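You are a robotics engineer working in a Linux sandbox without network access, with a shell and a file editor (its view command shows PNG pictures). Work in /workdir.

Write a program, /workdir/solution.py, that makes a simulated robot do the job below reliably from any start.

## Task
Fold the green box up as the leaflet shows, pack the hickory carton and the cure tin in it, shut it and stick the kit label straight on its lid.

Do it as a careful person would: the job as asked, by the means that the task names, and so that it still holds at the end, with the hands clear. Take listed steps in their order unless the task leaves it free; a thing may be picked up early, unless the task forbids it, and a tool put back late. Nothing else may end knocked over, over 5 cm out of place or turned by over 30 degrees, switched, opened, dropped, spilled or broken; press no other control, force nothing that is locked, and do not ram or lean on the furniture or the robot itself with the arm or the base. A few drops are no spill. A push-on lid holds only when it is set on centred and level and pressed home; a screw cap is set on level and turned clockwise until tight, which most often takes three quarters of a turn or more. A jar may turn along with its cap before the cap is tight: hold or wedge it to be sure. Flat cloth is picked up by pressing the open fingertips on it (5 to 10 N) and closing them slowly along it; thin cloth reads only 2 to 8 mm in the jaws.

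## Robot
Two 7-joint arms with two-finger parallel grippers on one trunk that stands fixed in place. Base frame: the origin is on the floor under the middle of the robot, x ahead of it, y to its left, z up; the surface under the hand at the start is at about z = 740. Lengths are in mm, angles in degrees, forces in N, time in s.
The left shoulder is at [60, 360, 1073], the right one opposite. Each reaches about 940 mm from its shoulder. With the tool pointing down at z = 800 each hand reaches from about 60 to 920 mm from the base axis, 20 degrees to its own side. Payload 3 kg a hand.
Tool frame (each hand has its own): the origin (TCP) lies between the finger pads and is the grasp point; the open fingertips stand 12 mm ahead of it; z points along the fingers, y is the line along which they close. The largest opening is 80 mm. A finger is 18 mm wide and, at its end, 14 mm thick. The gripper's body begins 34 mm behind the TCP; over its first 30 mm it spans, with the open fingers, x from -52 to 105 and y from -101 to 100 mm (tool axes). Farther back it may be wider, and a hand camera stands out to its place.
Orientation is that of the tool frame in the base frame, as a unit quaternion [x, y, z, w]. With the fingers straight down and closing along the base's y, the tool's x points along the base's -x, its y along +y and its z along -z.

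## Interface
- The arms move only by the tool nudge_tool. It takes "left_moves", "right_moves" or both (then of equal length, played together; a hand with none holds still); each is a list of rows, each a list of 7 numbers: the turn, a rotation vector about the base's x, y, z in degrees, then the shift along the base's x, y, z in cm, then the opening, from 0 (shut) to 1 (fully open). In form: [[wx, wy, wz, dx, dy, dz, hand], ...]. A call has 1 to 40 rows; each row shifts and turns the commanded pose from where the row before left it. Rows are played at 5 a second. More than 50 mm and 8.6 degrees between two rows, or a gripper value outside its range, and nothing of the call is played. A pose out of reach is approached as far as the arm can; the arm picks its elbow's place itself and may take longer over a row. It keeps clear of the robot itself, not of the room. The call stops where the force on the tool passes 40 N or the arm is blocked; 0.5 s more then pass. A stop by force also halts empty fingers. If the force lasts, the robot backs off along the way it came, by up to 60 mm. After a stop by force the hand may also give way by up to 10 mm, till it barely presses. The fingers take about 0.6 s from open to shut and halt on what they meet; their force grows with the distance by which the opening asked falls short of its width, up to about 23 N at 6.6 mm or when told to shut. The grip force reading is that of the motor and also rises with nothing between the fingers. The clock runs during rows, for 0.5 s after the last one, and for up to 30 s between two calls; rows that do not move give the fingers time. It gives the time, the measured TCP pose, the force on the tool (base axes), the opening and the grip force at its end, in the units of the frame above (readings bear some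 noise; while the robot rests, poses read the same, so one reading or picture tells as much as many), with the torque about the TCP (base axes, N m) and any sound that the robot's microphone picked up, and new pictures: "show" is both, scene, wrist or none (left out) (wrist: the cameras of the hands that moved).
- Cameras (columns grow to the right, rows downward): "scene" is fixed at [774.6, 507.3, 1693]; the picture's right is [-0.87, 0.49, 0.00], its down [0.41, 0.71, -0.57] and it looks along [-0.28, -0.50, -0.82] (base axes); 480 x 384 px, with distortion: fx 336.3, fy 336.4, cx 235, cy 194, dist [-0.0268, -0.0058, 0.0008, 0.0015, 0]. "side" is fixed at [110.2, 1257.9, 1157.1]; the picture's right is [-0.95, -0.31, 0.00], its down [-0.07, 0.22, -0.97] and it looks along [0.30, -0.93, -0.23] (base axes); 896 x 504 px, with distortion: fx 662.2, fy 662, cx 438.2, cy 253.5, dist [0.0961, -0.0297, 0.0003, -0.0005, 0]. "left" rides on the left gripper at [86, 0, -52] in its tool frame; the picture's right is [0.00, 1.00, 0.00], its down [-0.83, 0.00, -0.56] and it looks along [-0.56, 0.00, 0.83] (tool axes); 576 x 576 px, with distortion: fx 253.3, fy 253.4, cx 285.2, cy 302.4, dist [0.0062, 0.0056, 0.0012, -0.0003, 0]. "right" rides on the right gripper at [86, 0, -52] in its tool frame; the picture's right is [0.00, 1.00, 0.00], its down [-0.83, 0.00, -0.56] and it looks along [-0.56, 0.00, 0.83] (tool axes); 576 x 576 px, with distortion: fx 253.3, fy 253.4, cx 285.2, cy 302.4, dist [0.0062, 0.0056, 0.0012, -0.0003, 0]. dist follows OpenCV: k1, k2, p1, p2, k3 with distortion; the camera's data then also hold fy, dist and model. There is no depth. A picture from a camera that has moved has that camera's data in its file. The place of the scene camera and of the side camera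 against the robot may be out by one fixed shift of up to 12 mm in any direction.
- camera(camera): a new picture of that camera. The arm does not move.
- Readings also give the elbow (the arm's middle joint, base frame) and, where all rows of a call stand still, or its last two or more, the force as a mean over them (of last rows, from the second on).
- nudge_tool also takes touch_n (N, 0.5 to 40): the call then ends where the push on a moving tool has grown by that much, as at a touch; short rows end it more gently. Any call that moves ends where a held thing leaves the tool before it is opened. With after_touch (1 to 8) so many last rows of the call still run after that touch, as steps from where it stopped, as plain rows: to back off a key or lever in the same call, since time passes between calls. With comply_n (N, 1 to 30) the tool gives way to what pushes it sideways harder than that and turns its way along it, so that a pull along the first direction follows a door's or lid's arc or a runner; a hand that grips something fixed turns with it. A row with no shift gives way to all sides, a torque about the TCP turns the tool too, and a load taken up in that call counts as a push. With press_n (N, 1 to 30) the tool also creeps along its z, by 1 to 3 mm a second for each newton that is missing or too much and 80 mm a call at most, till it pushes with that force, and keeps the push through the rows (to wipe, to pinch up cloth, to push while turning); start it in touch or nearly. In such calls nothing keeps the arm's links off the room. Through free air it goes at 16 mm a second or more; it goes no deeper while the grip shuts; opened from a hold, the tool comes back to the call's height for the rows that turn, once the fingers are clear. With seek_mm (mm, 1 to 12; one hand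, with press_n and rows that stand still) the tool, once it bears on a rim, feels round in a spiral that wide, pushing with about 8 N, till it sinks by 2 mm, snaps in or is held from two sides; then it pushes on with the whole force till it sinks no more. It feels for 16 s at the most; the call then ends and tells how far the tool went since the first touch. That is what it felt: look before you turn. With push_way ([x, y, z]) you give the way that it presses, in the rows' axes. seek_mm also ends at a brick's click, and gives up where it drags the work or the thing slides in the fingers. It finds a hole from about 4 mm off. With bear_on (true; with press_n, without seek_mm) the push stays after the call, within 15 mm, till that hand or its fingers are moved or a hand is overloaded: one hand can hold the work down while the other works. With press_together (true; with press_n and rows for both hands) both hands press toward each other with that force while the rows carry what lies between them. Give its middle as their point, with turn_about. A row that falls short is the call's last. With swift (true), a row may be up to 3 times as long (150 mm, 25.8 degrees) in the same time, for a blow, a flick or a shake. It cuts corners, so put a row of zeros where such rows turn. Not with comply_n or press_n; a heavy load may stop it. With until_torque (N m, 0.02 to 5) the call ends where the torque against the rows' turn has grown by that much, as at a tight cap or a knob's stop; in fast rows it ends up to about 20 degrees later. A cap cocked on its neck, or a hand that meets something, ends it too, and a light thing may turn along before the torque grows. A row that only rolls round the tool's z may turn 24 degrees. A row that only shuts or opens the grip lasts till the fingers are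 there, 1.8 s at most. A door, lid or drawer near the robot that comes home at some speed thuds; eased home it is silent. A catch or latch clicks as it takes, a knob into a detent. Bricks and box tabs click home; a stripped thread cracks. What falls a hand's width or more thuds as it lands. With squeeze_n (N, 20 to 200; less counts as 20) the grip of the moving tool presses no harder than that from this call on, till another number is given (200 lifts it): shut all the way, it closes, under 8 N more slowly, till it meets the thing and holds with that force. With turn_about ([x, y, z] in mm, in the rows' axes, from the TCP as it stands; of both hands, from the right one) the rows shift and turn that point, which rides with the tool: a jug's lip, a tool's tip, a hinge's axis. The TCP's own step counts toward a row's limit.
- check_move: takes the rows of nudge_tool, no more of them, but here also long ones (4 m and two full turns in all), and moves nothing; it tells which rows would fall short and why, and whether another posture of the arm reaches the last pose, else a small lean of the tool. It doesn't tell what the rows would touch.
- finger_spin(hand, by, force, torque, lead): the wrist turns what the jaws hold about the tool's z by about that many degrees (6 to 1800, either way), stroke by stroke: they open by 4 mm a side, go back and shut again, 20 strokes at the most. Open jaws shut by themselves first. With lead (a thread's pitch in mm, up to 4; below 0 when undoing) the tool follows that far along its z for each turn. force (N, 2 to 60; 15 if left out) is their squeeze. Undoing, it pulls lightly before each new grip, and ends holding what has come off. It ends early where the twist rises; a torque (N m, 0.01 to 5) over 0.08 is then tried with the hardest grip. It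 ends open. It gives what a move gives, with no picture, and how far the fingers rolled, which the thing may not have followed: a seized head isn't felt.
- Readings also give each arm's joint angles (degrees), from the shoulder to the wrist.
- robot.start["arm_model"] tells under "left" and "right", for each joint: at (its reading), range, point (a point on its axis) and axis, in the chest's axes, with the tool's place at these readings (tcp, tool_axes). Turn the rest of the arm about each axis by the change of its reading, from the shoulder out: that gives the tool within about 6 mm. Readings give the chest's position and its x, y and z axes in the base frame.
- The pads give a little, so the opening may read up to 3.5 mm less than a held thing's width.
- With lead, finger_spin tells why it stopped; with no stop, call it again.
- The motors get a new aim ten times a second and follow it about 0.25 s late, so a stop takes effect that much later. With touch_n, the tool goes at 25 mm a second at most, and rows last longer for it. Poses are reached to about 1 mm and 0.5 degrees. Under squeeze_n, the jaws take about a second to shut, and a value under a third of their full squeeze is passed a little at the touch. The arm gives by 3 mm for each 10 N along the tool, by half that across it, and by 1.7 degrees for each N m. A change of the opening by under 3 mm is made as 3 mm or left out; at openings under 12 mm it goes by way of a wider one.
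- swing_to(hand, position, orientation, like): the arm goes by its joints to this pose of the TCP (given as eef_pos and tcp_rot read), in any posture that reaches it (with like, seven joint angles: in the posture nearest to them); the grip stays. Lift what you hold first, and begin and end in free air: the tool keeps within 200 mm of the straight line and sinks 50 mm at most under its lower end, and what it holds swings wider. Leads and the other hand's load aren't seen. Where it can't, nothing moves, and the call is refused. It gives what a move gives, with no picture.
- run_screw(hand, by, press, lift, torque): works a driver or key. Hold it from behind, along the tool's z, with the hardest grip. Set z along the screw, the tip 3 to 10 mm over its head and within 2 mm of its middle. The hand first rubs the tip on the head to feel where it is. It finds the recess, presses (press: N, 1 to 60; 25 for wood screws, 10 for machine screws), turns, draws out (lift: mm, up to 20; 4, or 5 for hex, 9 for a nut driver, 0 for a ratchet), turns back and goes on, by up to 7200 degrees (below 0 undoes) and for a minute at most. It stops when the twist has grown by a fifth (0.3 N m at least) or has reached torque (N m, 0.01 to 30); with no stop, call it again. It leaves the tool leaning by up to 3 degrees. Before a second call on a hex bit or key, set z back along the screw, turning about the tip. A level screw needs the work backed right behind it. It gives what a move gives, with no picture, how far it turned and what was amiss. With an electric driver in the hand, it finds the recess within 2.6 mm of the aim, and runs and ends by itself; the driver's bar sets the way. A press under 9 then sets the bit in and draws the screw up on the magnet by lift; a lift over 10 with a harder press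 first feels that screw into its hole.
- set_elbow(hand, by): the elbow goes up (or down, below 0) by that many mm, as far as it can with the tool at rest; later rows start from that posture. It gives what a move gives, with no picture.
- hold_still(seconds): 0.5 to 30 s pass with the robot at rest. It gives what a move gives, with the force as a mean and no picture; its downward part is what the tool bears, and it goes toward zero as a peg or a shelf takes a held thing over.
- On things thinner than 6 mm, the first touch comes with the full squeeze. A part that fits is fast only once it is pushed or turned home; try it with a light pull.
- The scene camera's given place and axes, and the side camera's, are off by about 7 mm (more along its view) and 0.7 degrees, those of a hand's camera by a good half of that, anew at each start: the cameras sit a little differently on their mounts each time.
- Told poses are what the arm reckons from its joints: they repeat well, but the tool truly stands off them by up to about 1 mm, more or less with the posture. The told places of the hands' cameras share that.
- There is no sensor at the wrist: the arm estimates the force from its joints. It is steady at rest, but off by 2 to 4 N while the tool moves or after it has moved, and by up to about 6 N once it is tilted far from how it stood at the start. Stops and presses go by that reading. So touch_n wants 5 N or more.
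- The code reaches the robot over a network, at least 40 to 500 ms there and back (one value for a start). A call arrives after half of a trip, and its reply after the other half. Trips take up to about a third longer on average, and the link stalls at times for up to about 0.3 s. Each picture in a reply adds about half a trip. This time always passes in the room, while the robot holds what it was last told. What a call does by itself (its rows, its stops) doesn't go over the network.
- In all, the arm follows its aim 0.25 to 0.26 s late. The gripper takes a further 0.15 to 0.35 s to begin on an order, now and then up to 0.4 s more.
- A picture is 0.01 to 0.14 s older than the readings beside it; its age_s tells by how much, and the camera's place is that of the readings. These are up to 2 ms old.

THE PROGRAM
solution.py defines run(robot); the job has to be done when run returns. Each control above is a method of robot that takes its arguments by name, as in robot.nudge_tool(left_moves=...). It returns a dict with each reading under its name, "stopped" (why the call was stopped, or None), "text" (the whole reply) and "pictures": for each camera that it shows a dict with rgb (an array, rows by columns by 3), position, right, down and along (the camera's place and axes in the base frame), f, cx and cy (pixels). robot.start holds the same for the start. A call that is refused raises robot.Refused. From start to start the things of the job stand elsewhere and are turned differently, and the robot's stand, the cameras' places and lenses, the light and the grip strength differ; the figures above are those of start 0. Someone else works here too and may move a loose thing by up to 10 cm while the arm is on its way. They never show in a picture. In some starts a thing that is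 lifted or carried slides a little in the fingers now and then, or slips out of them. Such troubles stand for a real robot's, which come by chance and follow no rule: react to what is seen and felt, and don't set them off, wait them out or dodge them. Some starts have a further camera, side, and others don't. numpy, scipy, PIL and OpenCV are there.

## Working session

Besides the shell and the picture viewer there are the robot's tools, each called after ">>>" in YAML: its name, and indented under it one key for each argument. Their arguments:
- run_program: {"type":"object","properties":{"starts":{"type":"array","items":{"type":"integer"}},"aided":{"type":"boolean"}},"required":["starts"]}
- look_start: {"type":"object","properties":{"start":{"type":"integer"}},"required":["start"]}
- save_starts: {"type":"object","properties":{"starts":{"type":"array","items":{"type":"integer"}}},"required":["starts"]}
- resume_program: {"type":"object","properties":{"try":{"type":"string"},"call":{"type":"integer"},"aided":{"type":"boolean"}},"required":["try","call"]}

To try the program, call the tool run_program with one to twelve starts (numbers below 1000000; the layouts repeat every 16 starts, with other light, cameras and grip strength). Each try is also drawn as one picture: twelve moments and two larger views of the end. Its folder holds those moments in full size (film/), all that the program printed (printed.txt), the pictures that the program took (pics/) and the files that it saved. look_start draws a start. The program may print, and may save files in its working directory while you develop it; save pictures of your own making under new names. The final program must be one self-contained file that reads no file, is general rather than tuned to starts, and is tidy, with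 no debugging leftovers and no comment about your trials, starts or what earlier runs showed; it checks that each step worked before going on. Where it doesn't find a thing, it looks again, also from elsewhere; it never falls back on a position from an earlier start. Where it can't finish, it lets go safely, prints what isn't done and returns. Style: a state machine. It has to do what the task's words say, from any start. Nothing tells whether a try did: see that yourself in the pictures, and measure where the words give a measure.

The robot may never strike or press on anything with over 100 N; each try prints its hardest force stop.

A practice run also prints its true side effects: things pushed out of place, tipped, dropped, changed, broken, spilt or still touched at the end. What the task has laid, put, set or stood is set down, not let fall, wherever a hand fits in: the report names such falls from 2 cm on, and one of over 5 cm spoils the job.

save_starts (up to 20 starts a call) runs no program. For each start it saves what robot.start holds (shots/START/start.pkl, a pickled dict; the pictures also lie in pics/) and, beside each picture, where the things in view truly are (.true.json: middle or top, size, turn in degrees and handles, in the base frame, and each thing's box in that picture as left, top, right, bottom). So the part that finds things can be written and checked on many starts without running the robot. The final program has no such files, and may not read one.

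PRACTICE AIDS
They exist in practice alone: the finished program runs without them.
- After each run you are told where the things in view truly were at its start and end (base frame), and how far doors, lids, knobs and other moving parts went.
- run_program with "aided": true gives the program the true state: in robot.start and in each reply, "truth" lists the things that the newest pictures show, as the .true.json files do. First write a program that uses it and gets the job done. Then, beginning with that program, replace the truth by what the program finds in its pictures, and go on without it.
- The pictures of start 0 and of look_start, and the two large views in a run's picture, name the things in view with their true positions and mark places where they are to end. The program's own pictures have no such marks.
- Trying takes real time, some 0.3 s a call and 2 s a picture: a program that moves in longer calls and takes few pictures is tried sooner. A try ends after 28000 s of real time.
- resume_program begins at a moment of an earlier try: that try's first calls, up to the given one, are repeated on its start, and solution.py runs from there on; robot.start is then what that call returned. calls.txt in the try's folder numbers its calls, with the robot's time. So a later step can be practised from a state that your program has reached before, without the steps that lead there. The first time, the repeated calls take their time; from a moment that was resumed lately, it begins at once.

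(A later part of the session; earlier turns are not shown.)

```bash
cd /workdir && cat src/f_job.py
```

```text
# ---------------------------------------------------------------- the job

class Job:
    """The state machine. Each state looks, hands over if its part is done, and else acts and comes again."""

    VISITS = 7

    def __init__(self, robot):
        self.arms = Arms(robot)
        self.mounts = {side: np.zeros(6) for side in SIDES}
        self.box = self.room = self.label = None
        self.edge = 0.0
        self.lies = {}
        self.packed = set()
        self.worked = []       # creases that were bent since the last look
        self.fresh = False     # nothing was touched since the last look
        self.carrier = None    # the hand that carries an item

    def run(self, state=None):
        state, visits = state or self.survey, Counter()
        while state:
            visits[state] += 1
            if visits[state] > self.VISITS:
                print(f"Not done: gave up at the step '{state.__doc__.splitlines()[0]}' and did not go on.")
                break
            try:
                state = state()
            except Trouble as trouble:
                print(f"{state.__name__}: {trouble}")
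                self.let_go()
        self.let_go()

    def let_go(self):
        """Set down what is carried, open both hands and take them up."""
        arms = self.arms
        arms.frame, self.fresh = TABLE, False
        for side in sorted(SIDES, key=lambda side: -arms.at(side).tip[2]):
            try:
                here = arms.at(side)
                if side == self.carrier and arms.gap(side) > arms.asked_gap[side] + 1:
                    arms.one(side, [moved(here, 0, 0, 5 - here.tip[2])], step=5, touch_n=6)
                    here = arms.at(side)
                if here.tip[2] < 290:
                    clear = drawn_back(here, 50)
                    arms.one(side, [jaws(arms.gap(side) + 24)] * 3 + [clear, moved(clear, 0, 0, max(0, 290 - clear.tip[2]))],
                             step=20)
            except Trouble as trouble:
                print(f"letting go: {trouble}")
        self.carrier = None

    # ------------------------------------------------------------ looking

    def snap(self, paths):
        self.arms.both({side: path + [STILL] * 2 for side, path in paths.items()}, step=45, angle=8.4, show="wrist")
        return [View(self.arms, side, self.mounts[side]) for side in paths]

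    def lookout(self, side, v=20):
        """The way to a place from which this hand's camera sees the whole box."""
        goal, here = mirrored(side, way((250, v, 360), lean(20) * OUTWARD, 80)), self.arms.at(side)
        path = []
        if here.tip[2] < 280:
            path.append(Way(vec(side * max(side * here.tip[0], 210), here.tip[1], 290)))
        if (goal.turn * here.turn.inv()).magnitude() > np.radians(130):
            path.append(way((side * 230, v, 320), FORWARD))
        return path + [goal]

    def look(self):
        """Measure the box with both hand cameras, and make its frame the arms' frame."""
        box, arms = self.box, self.arms
        if not self.fresh:
            views = []
            for v in (20, -70, 110):
                middle = placed(box.pose, MIDDLE * (box["back"] < 30))
                arms.frame = vec(np.clip(middle[0] - 60 * (box["back"] < 30), 420, 600), np.clip(middle[1], 0, 210), WORK_YAW)
                views = self.snap({side: self.lookout(side, v) for side in SIDES})
                if follow_box(box, views, self.worked) > 0.5:
                    break
                if box["back"] < 30 and (blank := find_blank(views)):
                    box.state[:3] = blank.pose
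            else:
                raise Trouble("the box does not look as it should")
            for side in SIDES:
                arms.unwind(side)
            self.worked, self.fresh, self.views = [], True, views
        arms.frame = box.pose.copy()
        return box

    def bend(self, creases):
        """Note what the creases should come to in the move that follows."""
        for crease, angle in creases.items():
            self.box[crease] = angle
        self.worked, self.fresh = self.worked + list(creases), False

    def bring_box(self, side, grip, x, y):
        goal = vec(x, y, WORK_YAW)
        if self.is_off(goal, 8, 2):
            self.box.state[:3] = goal
            carry_box(self.arms, side, grip, goal)
        self.fresh = False

    def stands_at(self, y):
        """Whether the box, its walls rolled, stands at its working place. If not, it is taken there."""
        if not self.is_off(vec(self.work_x, y, WORK_YAW), 25, 6):
            return True
        self.bring_box(RIGHT, pinch_front_wall(self.arms, RIGHT, 90, 36), self.work_x, y)
        leave_front_wall(self.arms, RIGHT)
        return False

    def is_off(self, goal, distance, angle):
        pose = self.box.pose
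        return np.linalg.norm(pose[:2] - goal[:2]) > distance or abs(wrap(pose[2] - goal[2])) > angle

    @property
    def flat_pose(self):
        return vec(self.edge + 165, WORK_Y[LEFT], WORK_YAW)

    @property
    def work_x(self):
        return float(np.clip(500, self.edge + 85, self.edge + 235))

    # ------------------------------------------------------------ states

    def survey(self):
        """find the things on the table"""
        self.arms.frame, views = TABLE, []
        for left, right in (((400, 300, 180), (400, -150, 180)), ((540, 330, 90), (540, -100, 120)),
                            ((540, 200, 269), (540, -200, 270))):
            views += self.snap({side: [way((x, y, 300), upright(heading), 80)]
                                for side, (x, y, heading) in zip(SIDES, (left, right))})
        self.box = find_blank(views)
        if self.box is None:
            raise Trouble("the blank is not in sight")
        spread = np.r_[20, 20, 10, np.zeros(len(SLOT))]
        fit_edges(self.box, views, spread, (12, 8))
        if fit_edges(self.box, views, spread, mounts=list(self.mounts.values())) < 0.7:
            raise Trouble("the blank is not clearly seen")
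        self.edge = find_table_edge(views)
        self.label = find_label(views, self.edge)
        self.lies = {item: find_item(item, views, self.edge) for item in ITEMS}
        if self.label is None or None in self.lies.values():
            raise Trouble("the label, the carton or the tin is not in sight")
        self.room = Room(views, self.edge, self.box.hulls() + [footprint(lie) for lie in self.lies.values()],
                         [placed(self.label.pose, FEEDER)])
        self.arms.both({LEFT: [way((500, 300, 300), upright(180))]}, step=45, angle=8.4)
        return self.clear_table

    def clear_table(self):
        """move the carton and the tin out of the way"""
        banned = work_area(slide_paths(self.box.pose, self.flat_pose), self.work_x)
        in_way = [item for item in ITEMS if (banned & Plan.cover([footprint(self.lies[item], -8)])).any()]
        if not in_way:
            return self.place_blank
        item = max(in_way, key=lambda item: self.lies[item].pose[1])
        lie = self.locate(item)
        others = Plan.cover([footprint(self.lies[other], 45) for other in ITEMS if other != item])
        goal = parking_place(lie, banned | others, self.room, self.edge)
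        if goal is None:
            raise Trouble(f"there is no room for the {item.name}")
        grip = self.pick(item, 34)
        above = way((*goal[:2], grip.tip[2] + 34), upright(goal[2]) * upright(0).inv() * ITEM_GRIP)
        self.arms.one(LEFT, [above])
        self.lies[item] = Lie(goal, lie.size)
        self.set_down(moved(above, 0, 0, -34), 80)
        self.locate(item)
        return self.clear_table

    def place_blank(self):
        """slide the blank to where it is folded"""
        arms = self.arms
        self.look()
        if not self.is_off(self.flat_pose, 20, 5) and abs(self.box.pose[0] - self.flat_pose[0]) < 10:
            return self.raise_front
        plan = next_cage(slide_paths(self.box.pose, self.flat_pose), self.room)
        if plan is None:
            raise Trouble("there is no way to get at the blank")
        cage, poses = plan

        def caged(stages):
            return {side: [way(in_notch(edges, pose[None], turn, play)[0] + Z * z, turn, 0) for pose, z, play in stages]
                    for side, (edges, turn) in cage.items()}

        arms.frame, self.fresh = TABLE, False
        arms.both(caged([(poses[0], 150, 9)]), step=45, angle=8.4)
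        for side in SIDES:
            arms.unwind(side, 30)
        arms.both(caged([(poses[0], 14, 9)]), step=45)
        arms.both(caged([(poses[0], 0.9, 9), (poses[0], 0.9, 3)]), step=3)
        arms.both(caged([(pose, 0.9, 3) for pose in poses[1:]]), step=11, loaded=True)
        self.box.state[:3] = poses[-1]
        arms.both(caged([(poses[-1], 3, 8), (poses[-1], 150, 8)]), step=40)
        return self.place_blank

    def raise_front(self):
        """fold up the front wall"""
        box = self.look()
        if box["front"] > 58:
            return self.raise_back
        if box["front"] < 12 and self.is_off(self.flat_pose, 26, 8):
            return self.place_blank
        angle = box["front"]
        self.bend({"front": 86, ("front ear", LEFT): -24, ("front ear", RIGHT): -24})
        fold_front_wall(self.arms, angle)
        return self.raise_front

    def raise_back(self):
        """fold up the back wall"""
        arms, box = self.arms, self.look()
        if box["back"] > 52:
            return self.fold_ears
        slope = box["back"] + 0.75 * box["lid"]
        if slope < 22:
            grip, slope = pinch_front_wall(arms, RIGHT, box["front"]), 27
            self.bring_box(RIGHT, grip, min(self.work_x, self.edge + 175), WORK_Y[LEFT])
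            self.bend({"back": slope})
            crease_back_wall(arms, grip)
        self.bend({"back": 64})
        fold_back_wall(arms, slope)
        return self.raise_back

    def fold_ears(self):
        """fold in the four ears"""
        arms, box = self.arms, self.look()
        for side in (RIGHT, LEFT):
            ears = [ear for ear in ("back ear", "front ear") if box[ear, side] < 58]
            if ears:
                grip = pinch_front_wall(arms, -side, box["front"], 68, 17)
                self.bring_box(-side, grip, self.work_x, WORK_Y[side])
                arms.press(-side, 8, bear_on=True)
                self.bend({(ear, side): 78 for ear in ears})
                if "back ear" in ears:
                    fold_back_ear(arms, side, box["back"])
                if "front ear" in ears:
                    fold_front_ear(arms, side)
                leave_front_wall(arms, -side)
                return self.fold_ears
        return self.raise_sides

    def raise_sides(self):
        """fold up the side walls"""
        arms, box = self.arms, self.look()
        for side in SIDES:
            if box["outer", side] < 30:
                grip = pinch_front_wall(arms, -side, box["front"], 45)
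                self.bring_box(-side, grip, self.work_x, WORK_Y[side])
                self.bend({("outer", side): 42})
                raise_side_flap(arms, side, grip, not box.firm)
                leave_front_wall(arms, -side)
                return self.raise_sides
        return self.roll_right

    def roll_right(self):
        """roll the right wall over its ears"""
        return self.roll(RIGHT, self.roll_right, self.roll_left)

    def roll_left(self):
        """roll the left wall over its ears"""
        return self.roll(LEFT, self.roll_left, self.pack)

    def is_rolled(self, side):
        return self.box["outer", side] > 80 and self.box["rim", side] + self.box["inner", side] > 160

    def roll(self, side, again, onward):
        arms, box = self.arms, self.look()
        if self.is_rolled(side):
            box.lock(side)
            return onward
        if box["outer", side] < 24:
            return self.raise_sides
        first, grip = not box.firm, None
        if not first or self.is_off(vec(self.work_x, WORK_Y[side], WORK_YAW), 30, 12):
            grip = pinch_front_wall(arms, -side, box["front"], 45)
            self.bring_box(-side, grip, self.work_x, WORK_Y[side])
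        if first and grip:
            leave_front_wall(arms, -side)
            return again
        if first:
            hold_by_tuck(arms, -side, box, 72, 86, 30)
        else:
            arms.press(-side, 10, bear_on=True)
        curled = box["rim", side] + box["inner", side] > 60
        self.bend({("outer", side): 50, ("rim", side): 45, ("inner", side): 60})
        (gather_side_flap if curled else curl_side_flap)(arms, side)
        if first:
            arms.press(-side, 7, path=[mirrored(-side, on_tuck(87, 101, 0, 0, 30))], step=8, bear_on=True)
        if seat_side_wall(arms, side):
            box.state[[SLOT[name, side] for name in ("outer", "rim", "inner", "front ear", "back ear")]] = 90
            box["front"] = box["back"] = 90
            self.worked = [("outer", side)]
            if first:
                self.bend({"lid": -8})
                arms.sided(-side, [on_tuck(87, slope, 0, 0, 30) for slope in (95, 88, 81, 74, 67, 60, 67, 74)], step=20)
        leave_side_wall(arms, side)
        (leave_tuck if first else leave_front_wall)(arms, -side)
        return again

    def pack(self):
        """pack the carton and the tin"""
        arms, box = self.arms, self.look()
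        for item, u in zip(ITEMS, (40, -40)):
            if item in self.packed:
                continue
            lie = self.locate(item)
            grip = self.pick(item, 95)
            arms.frame, self.fresh = box.pose.copy(), False
            turn = lean(-np.sign(u) * 8) * FORWARD * upright(0).inv() * ITEM_GRIP
            z = grip.tip[2] + CARD + 6
            arms.one(LEFT, [way((-260, -25, 107), turn), way((u, -25, 107), turn), way((u, 0, 85), turn),
                            way((u, 5, 50), turn)])
            self.set_down(way((u, 5, z), turn), lie.size[1] + 12)
            arms.one(LEFT, [way((u, -30, 115), turn), way((-230, -30, 150), turn)])
            self.packed.add(item)
            return self.pack
        return self.fold_wings

    def fold_wings(self):
        """fold in the lid's wings"""
        arms, box = self.arms, self.look()
        sides = [side for side in SIDES if box["wing", side] < 66]
        if not sides:
            return self.fold_tuck
        side = sides[0]
        if self.stands_at(WORK_Y[side]):
            self.bend({("wing", side): 85})
            hold_by_tuck(arms, -side, box, 90, 101)
            fold_wing(arms, side, 101)
            leave_tuck(arms, -side)
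        return self.fold_wings

    def fold_tuck(self):
        """crease the tuck flap"""
        arms, box = self.arms, self.look()
        if box["tuck"] > 35:
            return self.shut
        if self.stands_at(WORK_Y[RIGHT]):
            grip = pinch_front_wall(arms, LEFT, 90, 36)
            arms.press(LEFT, 10, bear_on=True)
            hold_by_tuck(arms, RIGHT, box, 90, 88, 45)
            self.bend({"lid": -28, "tuck": 53})
            fold_tuck(arms, RIGHT, 45)
            leave_tuck(arms, RIGHT)
            self.bring_box(LEFT, grip, self.work_x, SHUT_Y)
            leave_front_wall(arms, LEFT)
        return self.fold_tuck

    def shut(self):
        """shut the lid"""
        arms, box = self.arms, self.look()
        if box.lid_slope > 168:
            return self.stick_label
        if not self.stands_at(SHUT_Y):
            return self.shut
        slope, tuck = box.lid_slope, box["tuck"]
        self.bend({"lid": 90})
        box["tuck"] = box["wing", LEFT] = box["wing", RIGHT] = 90
        shut_lid(arms, slope, tuck)
        return self.shut

    def stick_label(self):
        """stick the label on the lid"""
        arms, box = self.arms, self.look()
        side = self.face_label()
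        peel_label(arms, side)
        arms.frame, self.fresh = box.pose.copy(), False
        lay_label(arms, side, 89)
        return self.finish

    def finish(self):
        """check the result"""
        self.look()
        return None

    # ------------------------------------------------------------ items and label

    def face_label(self):
        """Bring a hand over the label's free end, measure the label and make its frame the arms' frame."""
        arms = self.arms
        for side in (RIGHT, LEFT):
            arms.frame = self.label.pose.copy()
            turn = rot(X, 25) * upright(90 - 90 * side)
            if arms.can_reach(side, [way((0, -60, 200), turn), way((0, -90, 70), turn), way((0, -38, 77), turn)]):
                break
        else:
            raise Trouble("the label is out of reach")
        views = self.snap({side: [way((0, -20, 230), upright(90 - 90 * side), 80)]})
        if fit_edges(self.label, views, vec(6, 6, 3, 0)) < 0.6:
            raise Trouble("the label is not clearly seen")
        arms.frame = self.label.pose.copy()
        arms.one(side, [way((0, -85, 130), turn, 56)], step=40)
        return side

    def locate(self, item):
        """Look at an item from near by; where it is gone, look for it all over the left of the table."""
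        self.arms.frame, views = TABLE, []
        x, y = self.lies[item].pose[:2]
        for spot, heading in (((np.clip(x - 20, 400, 760), np.clip(y, 200, 620), 190), 180), ((450, 300, 300), 180),
                              ((600, 330, 300), 90), ((600, 200, 300), 180), ((600, 250, 300), 260)):
            views += self.snap({LEFT: [way(spot, upright(heading), 80)]})
            lie = find_item(item, views, self.edge)
            if lie:
                self.lies[item] = lie
                return lie
        raise Trouble(f"the {item.name} is not in sight")

    def pick(self, item, lift):
        """Take an item across its width with the left hand and lift it. Gives the grip."""
        arms = self.arms
        for _ in range(3):
            pose, size = self.lies[item]
            headings = [180 + wrap(pose[2] + flip - 180) for flip in (0, 180)]
            heading = max((h for h in headings if 70 <= h <= 265),
                          key=lambda h: min(20, self.room.clearance(pose * (1, 1, 0) + hand_footprint(h)).min()) - abs(h - 180) / 100)
            grip = way((*pose[:2], size[2] - 10), rot(Z, heading) * ITEM_GRIP, 80)
            lie = find_item(item, self.snap({LEFT: [moved(grip, 0, 0, 130), moved(grip, 0, 0, 70)]}), self.edge)
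            if lie is None:
                self.locate(item)
                continue
            self.lies[item] = lie
            if np.linalg.norm(lie.pose[:2] - pose[:2]) < 8 and abs(wrap(lie.pose[2] - pose[2], 180)) < 6:
                break
        else:
            raise Trouble(f"the {item.name} does not keep still")
        arms.one(LEFT, [moved(grip, 0, 0, 18)])
        if arms.one(LEFT, [grip], step=5, touch_n=8):
            raise Trouble(f"the fingers met something beside the {item.name}")
        arms.one(LEFT, [jaws(size[1] - 6)] * 2)
        if abs(arms.gap(LEFT) - size[1] + 1.5) > 3:
            raise Trouble(f"the {item.name} is not in the jaws")
        self.carrier = LEFT
        arms.one(LEFT, [moved(grip, 0, 0, lift)._replace(gap=None)])
        return grip

    def set_down(self, place, gap):
        """Lower the carried item until it stands, at place or a little above it, and let go."""
        arms = self.arms
        arms.one(LEFT, [moved(place, 0, 0, 14)])
        arms.one(LEFT, [moved(place, 0, 0, -1)], step=4, touch_n=6)
        arms.one(LEFT, [jaws(gap)] * 3 + [moved(place, 0, 0, 55)._replace(gap=gap)])
        self.carrier = None


ITEM_GRIP = lean(-8) * upright(0)


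def run(robot):
    Job(robot).run()
```

```bash
cd /workdir && cat src/c_vision.py
```

```text
# ---------------------------------------------------------------- pictures

def hand_hulls(gap):
    """Convex parts of a hand, in tool axes from the middle of the fingertips."""
    hulls = [block((-31, 31), (-101, 101), (-112, -45)), block((-52, -31), (-17, 17), (-112, -54)),
             block((-50, 50), (-50, 50), (-290, -112)), block((80, 106), (-14, 14), (-80, -50)),
             block((31, 86), (-7, 7), (-100, -75))]
    for side in (-1, 1):
        inner = side * gap / 2
        hulls.append(block((-9, 9), (inner, inner + side * 14), (-20, 0)))
        hulls.append(np.vstack([block((-9, 9), (inner, inner + side * 15), [-18]),
                                block((-11, 11), (inner, inner + side * 28), [-46])]))
    return hulls


class View:
    """One picture of a hand camera. mount is that camera's turn and shift from its told place."""

    def __init__(self, arms, side, mount):
        shot = arms.reading["pictures"][HAND[side]]
        self.side, self.mount = side, mount
        self.told_eye = vec(*shot["position"]) - Z * TABLE_Z
        self.told_axes = np.array([shot["right"], shot["down"], shot["along"]]).T
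        self.focal = vec(shot["f"], shot.get("fy", shot["f"]))
        self.centre = vec(shot["cx"], shot["cy"])
        self.distortion = shot.get("dist", [0] * 5)
        rgb = cv2.GaussianBlur(np.asarray(shot["rgb"], np.float32), (0, 0), 0.7)
        self.size = rgb.shape[:2]
        self.hidden = self._robot_mask(arms)
        self.rgb, self.table_light = self._balanced(rgb)
        red, green, blue = np.moveaxis(self.rgb, 2, 0)
        self.light = self.rgb.mean(axis=2)
        self.greenness = green - (red + blue) / 2
        self.green = (green - np.maximum(red, blue) > 3 + 0.12 * green) & ~self.hidden

    def _robot_mask(self, arms):
        hulls = []
        for side in SIDES:
            tip, turn, gap = arms.on_table(side)
            parts = [turn.apply(hull) + tip for hull in hand_hulls(gap)]
            if side == self.side:
                hulls += parts[-4:]
            else:
                wrist, elbow = tip - turn.apply(Z) * 230, vec(*arms.reading[HAND[side] + "_elbow"]) - Z * TABLE_Z
                cube = block(*[(-65, 65)] * 3)
                hulls += parts + [cube + spot for spot in np.linspace(wrist, elbow, 6)]
        mask = cv2.dilate(self.paint(hulls), np.ones((15, 15), np.uint8)) > 0
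        mask[int(self.centre[1] + 0.8 * self.focal[1]):] = True
        return mask

    def _balanced(self, rgb):
        """The picture with its colour cast taken out, so that the table is grey, and how light that is."""
        pixels = rgb[::4, ::4][~self.hidden[::4, ::4]]
        top = pixels.max(axis=1)
        grey = pixels[(np.ptp(pixels, axis=1) < 0.2 * top) & (top > 60) & (top < 245)]
        if len(grey) < 200:
            return rgb, 200.0
        cast = np.median(grey / grey.mean(axis=1, keepdims=True), axis=0).astype(np.float32)
        return rgb / cast, float(np.percentile(grey.mean(axis=1), 60))

    @property
    def eye(self):
        return self.told_eye + self.told_axes @ self.mount[3:]

    def project(self, points, limit=1.9):
        """Pixels of table points; those too far off the axis give NaN."""
        axes = self.told_axes @ Rotation.from_rotvec(self.mount[:3], degrees=True).as_matrix()
        seen = (points - self.eye) @ axes
        x, y = np.moveaxis(seen[..., :2] / np.maximum(seen[..., 2:], 1e-3), -1, 0)
        square = np.minimum(x * x + y * y, 4.0)
        k1, k2, p1, p2, k3 = self.distortion
        gain = 1 + square * (k1 + square * (k2 + square * k3))
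        gain = np.where((seen[..., 2] > 5) & (np.hypot(x, y) < limit), gain, np.nan)
        bent = np.stack([x * gain + 2 * p1 * x * y + p2 * (square + 2 * x * x),
                         y * gain + 2 * p2 * x * y + p1 * (square + 2 * y * y)], axis=-1)
        return bent * self.focal + self.centre

    def over_table(self, edge):
        """The pixels that do not look past the table's near edge."""
        spots = (np.dstack(np.meshgrid(*map(np.arange, self.size[::-1]))) - self.centre) / self.focal
        rays = np.dstack([spots, np.ones(self.size)]) @ self.told_axes.T
        return (rays[..., 2] < 0) & ((edge + 8 - self.eye[0]) * rays[..., 2] > -self.eye[2] * rays[..., 0])

    def outline(self, points, outs, tangents):
        """Pixels of outline points, and the outline's outward normals in the picture."""
        pixels = self.project(points)
        normals = unit(self.project(points + tangents) - pixels)[:, ::-1] * vec(1, -1)
        return pixels, normals * np.sign(np.sum(normals * (self.project(points + outs) - pixels), axis=1))[:, None]

    def paint(self, hulls, shrink=1):
        """A mask of convex bodies, at 1/shrink of the picture's size."""
        mask = np.zeros((self.size[0] // shrink, self.size[1] // shrink), np.uint8)
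        pixels = (self.project(np.vstack(hulls), limit=8) + 0.5) / shrink - 0.5
        for part in np.split(pixels, np.cumsum([len(hull) for hull in hulls])[:-1]):
            part = part[np.isfinite(part[:, 0])]
            if len(part) > 2:
                cv2.fillConvexPoly(mask, cv2.convexHull((part * 16).astype(np.int32)), 1, shift=4)
        return mask

    def sample(self, image, pixels):
        """Values of an image at pixels; NaN outside the picture and behind the robot."""
        spots = np.nan_to_num(pixels, nan=-9).astype(np.float32)
        known = np.where(self.hidden, np.nan, image).astype(np.float32)
        return cv2.remap(known, spots, None, cv2.INTER_LINEAR, borderValue=np.nan)


class Plan:
    """A grid over the table, on which pictures are laid out as seen from above."""

    CELL = 4.0
    xs, ys = np.arange(100, 1100, CELL), np.arange(-800, 900, CELL)

    @classmethod
    def layers(cls, views, feature, height):
        grid = np.stack(np.meshgrid(cls.xs, cls.ys, [height], indexing="ij"), axis=-1)[:, :, 0]
        return np.array([view.sample(feature(view), view.project(grid)) for view in views])

    @classmethod
    def votes(cls, views, feature, height):
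        """From -1 where no view shows the feature to 1 where all do; 0 where none sees the spot."""
        layers = 2 * cls.layers(views, feature, height) - 1
        return (np.nansum(layers, axis=0) / np.maximum(np.isfinite(layers).sum(axis=0), 1)).astype(np.float32)

    @classmethod
    def stencil(cls, hulls, yaw, radius):
        size = int(radius / cls.CELL)
        mask = np.zeros((2 * size + 1, 2 * size + 1), np.uint8)
        for hull in hulls:
            cells = rot(Z, yaw).apply(hull)[:, 1::-1] / cls.CELL + size
            cv2.fillConvexPoly(mask, cv2.convexHull((cells * 16).astype(np.int32)), 1, shift=4)
        return mask.astype(np.float32)

    @classmethod
    def cover(cls, hulls):
        """The cells under convex bodies."""
        mask = np.zeros((len(cls.xs), len(cls.ys)), np.uint8)
        for hull in hulls:
            cells = (hull[:, 1::-1] - (cls.ys[0], cls.xs[0])) / cls.CELL
            cv2.fillConvexPoly(mask, cv2.convexHull((cells * 16).astype(np.int32)), 1, shift=4)
        return mask > 0

    @classmethod
    def best_pose(cls, score, yaws):
        """The pose with the highest value among the maps score(yaw), and that value."""
        best = (-np.inf, None)
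        for yaw in yaws:
            values = score(yaw)
            i, j = np.unravel_index(np.argmax(values), values.shape)
            if values[i, j] > best[0]:
                best = (values[i, j], vec(cls.xs[i], cls.ys[j], yaw))
        return best[::-1]


def correlate(image, stencil):
    return cv2.filter2D(image, -1, stencil, borderType=cv2.BORDER_CONSTANT)


# ---------------------------------------------------------------- fitting shapes to pictures

def edge_offsets(view, image, pixels, normals, reach, falling):
    """How far out along each normal the best edge lies, and how steep it is.

    Where falling is set, only a fall of the image's value toward the outside counts.
    """
    steps = np.arange(-reach - 1, reach + 1.1, 0.5)
    line = pixels[:, None] + normals[:, None] * steps[:, None]
    beside = normals[:, None, ::-1] * vec(1.5, -1.5)
    profile = np.mean([view.sample(image, line + k * beside) for k in (-1, 0, 1)], axis=0)
    fall = (profile[:, :-2] - profile[:, 2:])
    fall = np.where(falling[:, None], fall, np.abs(fall))
    seen = np.isfinite(fall).all(axis=1)
    fall = np.nan_to_num(fall)
    peak = 1 + np.argmax((fall * (1 - 0.5 * (steps[1:-1] / reach) ** 2))[:, 1:-1], axis=1)
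    before, top, after = (fall[np.arange(len(fall)), peak + k] for k in (-1, 0, 1))
    fine = np.clip((after - before) / np.maximum(2 * (2 * top - before - after), 1e-3), -1, 1)
    return steps[peak + 1] + 0.5 * fine, np.where(seen, top, np.nan)


def find_edges(shape, view, reach):
    """Match the shape's outline to a view: chosen points, their normals, targets and weights."""
    points, outs, tangents = shape.rims(view.eye)
    pixels, normals = view.outline(points, outs, tangents)
    image, clear, faint = shape.contrast(view, points, outs, tangents)
    chosen = np.flatnonzero((clear | faint) & np.isfinite(normals[:, 0]))
    if len(chosen) == 0:
        return chosen, np.zeros((0, 2)), np.zeros((0, 2)), np.zeros(0)
    pixels, normals, clear = pixels[chosen], normals[chosen], clear[chosen]
    offsets, steepness = edge_offsets(view, image, pixels, normals, reach, clear)
    weights = np.clip(steepness / 3 - 0.5, 0, 1) * np.where(clear, 1, 0.4)
    seen = np.isfinite(weights)
    return chosen[seen], normals[seen], (pixels + normals * offsets[:, None])[seen], weights[seen]


def fit_edges(shape, views, spread, reaches=(8, 5, 3, 3), mounts=()):
    """Move the shape's outline onto the edges in the views; spread is how unsure its state is.

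    The camera mounts that are given are fitted along. Returns the share of edge points that agree.
    """
    free = np.flatnonzero(spread)
    knobs = [(shape.state, k) for k in free] + [(mount, k) for mount in mounts for k in range(6)]
    doubt = np.r_[spread[free], np.tile([0.5, 0.5, 0.5, 4, 4, 4], len(mounts))]
    prior = np.r_[shape.state[free], np.zeros(6 * len(mounts))]

    def misses(matches):
        return np.concatenate([np.sum(normals * (view.project(shape.rims(view.eye)[0][chosen]) - targets), axis=1)
                               for view, (chosen, normals, targets, _) in zip(views, matches)])

    for reach in reaches:
        matches = [find_edges(shape, view, reach) for view in views]
        weights = np.concatenate([match[3] for match in matches])
        miss = np.nan_to_num(misses(matches))
        if len(miss) < 12:
            return 0.0
        slopes = []
        for values, k in knobs:
            values[k] += 0.1
            slopes.append(np.nan_to_num(misses(matches) - miss) / 0.1)
            values[k] -= 0.1
        slopes, change = np.array(slopes).T, np.zeros(len(knobs))
        drift = prior - [values[k] for values, k in knobs]
        for scale in np.geomspace(reach / 2, max(0.7, reach / 6), 6):
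            trust = weights / (1 + ((miss + slopes @ change) / scale) ** 2) ** 2
            change = np.linalg.solve(slopes.T @ (slopes * trust[:, None]) + np.diag(4 / doubt ** 2),
                                     4 * drift / doubt ** 2 - slopes.T @ (trust * miss))
        for (values, k), delta in zip(knobs, change):
            values[k] += delta
    return float(np.mean((np.abs(miss + slopes @ change) < 1.5) & (weights > 0.1)))


def mismatch_with(views, feature, shrink=3):
    """A function that tells how badly convex bodies cover a feature: 0 is best, 1 is worst."""
    def small(mask):
        return cv2.resize(mask.astype(np.float32), None, fx=1 / shrink, fy=1 / shrink, interpolation=cv2.INTER_AREA)

    wanted = [(small(feature(view) & ~view.hidden), small(~view.hidden)) for view in views]

    def mismatch(hulls):
        shared = either = 1e-6
        for view, (mask, known) in zip(views, wanted):
            painted = view.paint(hulls, shrink) * known
            shared += np.minimum(painted, mask).sum()
            either += np.maximum(painted, mask).sum()
        return 1 - shared / either

    return mismatch


def descend(cost, state, steps, rounds=4):
    """Lower cost() by changing state in place, one entry at a time, in steps that shrink."""
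    best = cost()
    for scale in 0.5 ** np.arange(rounds):
        for _ in range(4):
            before = best
            for k in np.flatnonzero(steps):
                for step in (steps[k] * scale, -steps[k] * scale):
                    while True:
                        state[k] += step
                        value = cost()
                        if value > best - 1e-5:
                            state[k] -= step
                            break
                        best = value
            if best == before:
                break
    return best


def find_blank(views):
    """The flat blank, searched for all over the table; None if it is not there."""
    votes = Plan.votes(views, lambda view: view.green, CARD)
    hulls = Box.flat(TABLE).hulls()
    pose, score = Plan.best_pose(lambda yaw: correlate(votes, Plan.stencil(hulls, yaw, 340)), range(-180, 180, 4))
    return Box.flat(pose) if score > 0.5 * Plan.stencil(hulls, 0, 340).sum() else None


def edge_support(box, views, crease):
    """How much steeper the pictures are along a panel's outline than beside it."""
    total = 0.0
    for view in views:
        points, outs, tangents = box.rims(view.eye)
        own = RIM_OWNER == SLOT[crease]
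        points, outs, tangents = points[own], outs[own], tangents[own]
        image, clear, faint = box.contrast(view, points, outs, tangents)
        pixels, normals = view.outline(points, outs, tangents)
        shows = (clear | faint) & np.isfinite(normals[:, 0])
        if shows.any():
            steepness = edge_offsets(view, image, pixels[shows], normals[shows], 1, clear[shows])[1]
            total += np.nansum(np.clip(steepness / 5, 0, 1) - 0.5)
    return total


def follow_box(box, views, worked=()):
    """Bring the box up to date from the views; the creases in worked may stand at any angle.

    Returns the share of its outline that the pictures confirm.
    """
    mismatch = mismatch_with(views, lambda view: view.green)
    loose = np.array([crease not in box.firm for crease in SLOT])
    spread = np.r_[10, 10, 5, 5.0 * loose]

    def cost():
        return mismatch(box.hulls())

    def scan(crease, step):
        costs = {}
        for angle in np.arange(-42 * (crease == "lid" or crease[0] == "front ear"), 111, step):
            box[crease] = angle
            costs[angle] = cost() - 5e-4 * edge_support(box, views, crease) * (step < 5)
        box[crease] = min(costs, key=costs.get)

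    def settle():
        descend(cost, box.state, (16, 16, 6), 3)
        for crease in worked:
            scan(crease, 6)
        descend(cost, box.state, np.r_[4, 4, 2, 4.0 * loose * [crease in LARGE_CREASES for crease in SLOT]], 2)
        fit_edges(box, views, spread, (6, 4))
        for crease in worked:
            if crease not in LARGE_CREASES:
                scan(crease, 3)
        return fit_edges(box, views, spread, (4, 3, 3))

    expected = box.state.copy()
    agreement = settle()
    if agreement < 0.55:
        box.state[:] = expected
        costs = {}
        for offset in block(range(-120, 121, 40), range(-120, 121, 40), range(-45, 46, 15)):
            box.state[:3] = expected[:3] + offset
            costs[tuple(box.pose)] = cost()
        box.state[:3] = min(costs, key=costs.get)
        agreement = settle()
    if agreement < 0.5:
        box.state[:] = expected
    return agreement


def is_bare_table(view):
    slope = np.hypot(*np.gradient(np.log(cv2.GaussianBlur(view.light, (0, 0), 1.2) + 10)))
    smooth = cv2.dilate(slope, np.ones((3, 3), np.uint8)) < 0.035
    return smooth & (np.ptp(view.rgb, axis=2) < 6 + 0.1 * view.light) & (view.light > 0.42 * view.table_light)


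def find_table_edge(views):
    """The x of the table's near edge."""
    votes = Plan.votes(views, lambda view: is_bare_table(view) | view.green, 0)
    profile = votes[:, np.abs(Plan.ys - 100) < 450].mean(axis=1)
    rise = np.convolve(profile, np.r_[np.ones(12), -np.ones(12)], "same")
    return float(Plan.xs[12 + np.argmax(rise[12:len(rise) // 2])]) - Plan.CELL


def find_label(views, edge):
    """The label on its dark feeder; None if it is not there."""
    def stencil(yaw):
        label = Plan.stencil([slab(LABEL_WIDTH - 8, LABEL_LENGTH - 8, 0, 0)], yaw, 120)
        rest = Plan.stencil([FEEDER], yaw, 120) * (1 - Plan.stencil([slab(LABEL_WIDTH, LABEL_LENGTH, 0, 0)], yaw, 120))
        return (rest / rest.sum() - label / label.sum()) / 2

    votes = Plan.votes(views, lambda view: (view.light < 0.6 * view.table_light) & ~view.green, FEEDER_HEIGHT)
    votes[Plan.xs < edge] = -1
    pose, score = Plan.best_pose(lambda yaw: correlate(votes, stencil(yaw)), range(-180, 180, 5))
    if score < 0.6:
        return None
    label = Label(pose, FEEDER_HEIGHT)
    return label if fit_edges(label, views, vec(8, 8, 5, 2), (6, 4, 3, 3)) > 0.6 else None


def find_item(item, views, edge, base=0.0):
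    """How the item lies on the table, flat or on its side; None if it is not seen."""
    def stencil(size, yaw):
        top = Plan.stencil([slab(size[0], size[1], 0, 0)], yaw, 110)
        ring = Plan.stencil([slab(size[0] + 44, size[1] + 44, 0, 0)], yaw, 110) - top
        return (top / top.sum() - ring / ring.sum()) / 2

    length, width, height = item.size
    coloured, found = {view: item.colour(view) & view.over_table(edge) for view in views}, []
    for size in ((length, width, height), (length, height, width)):
        votes = Plan.votes(views, coloured.get, base + size[2])
        pose, score = Plan.best_pose(lambda yaw: correlate(votes, stencil(size, yaw)), range(-90, 90, 10))
        if score < 0.45:
            continue
        near = [placed(pose, slab(size[0] + 50, size[1] + 50, base, base + 60))]
        mismatch = mismatch_with(views, lambda view: solid(coloured[view]) & (view.paint(near) > 0), 1)
        shape = slab(size[0], size[1], base, base + size[2])
        found.append((descend(lambda: mismatch([placed(pose, shape)]), pose, (3, 3, 4), 3), Lie(pose, size)))
    worst, lie = min(found, key=lambda entry: entry[0], default=(1, None))
    return lie if worst < 0.4 else None


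def solid(mask):
    """The mask with the print on a thing filled in."""
    return ndimage.binary_fill_holes(cv2.morphologyEx(mask.astype(np.uint8), cv2.MORPH_CLOSE, np.ones((5, 5), np.uint8)))


class Room:
    """How far each spot is from the nearest thing that stands up from the table, or from what was not seen."""

    def __init__(self, views, edge, low_things, tall_things):
        bare = (np.nan_to_num(Plan.layers(views, is_bare_table, 0)) > 0.9).any(axis=0)
        bare |= ndimage.binary_dilation(Plan.cover(low_things), iterations=5)
        bare[Plan.xs < edge + 20] = True
        taken = ndimage.binary_opening(~bare, np.ones((2, 2))) | Plan.cover(tall_things)
        self.distance = (ndimage.distance_transform_edt(~taken) - ndimage.distance_transform_edt(taken)) * Plan.CELL

    def clearance(self, points):
        cells = (points[..., :2] - (Plan.xs[0], Plan.ys[0])) / Plan.CELL
        return ndimage.map_coordinates(self.distance, np.moveaxis(cells, -1, 0), order=1, mode="nearest")
```

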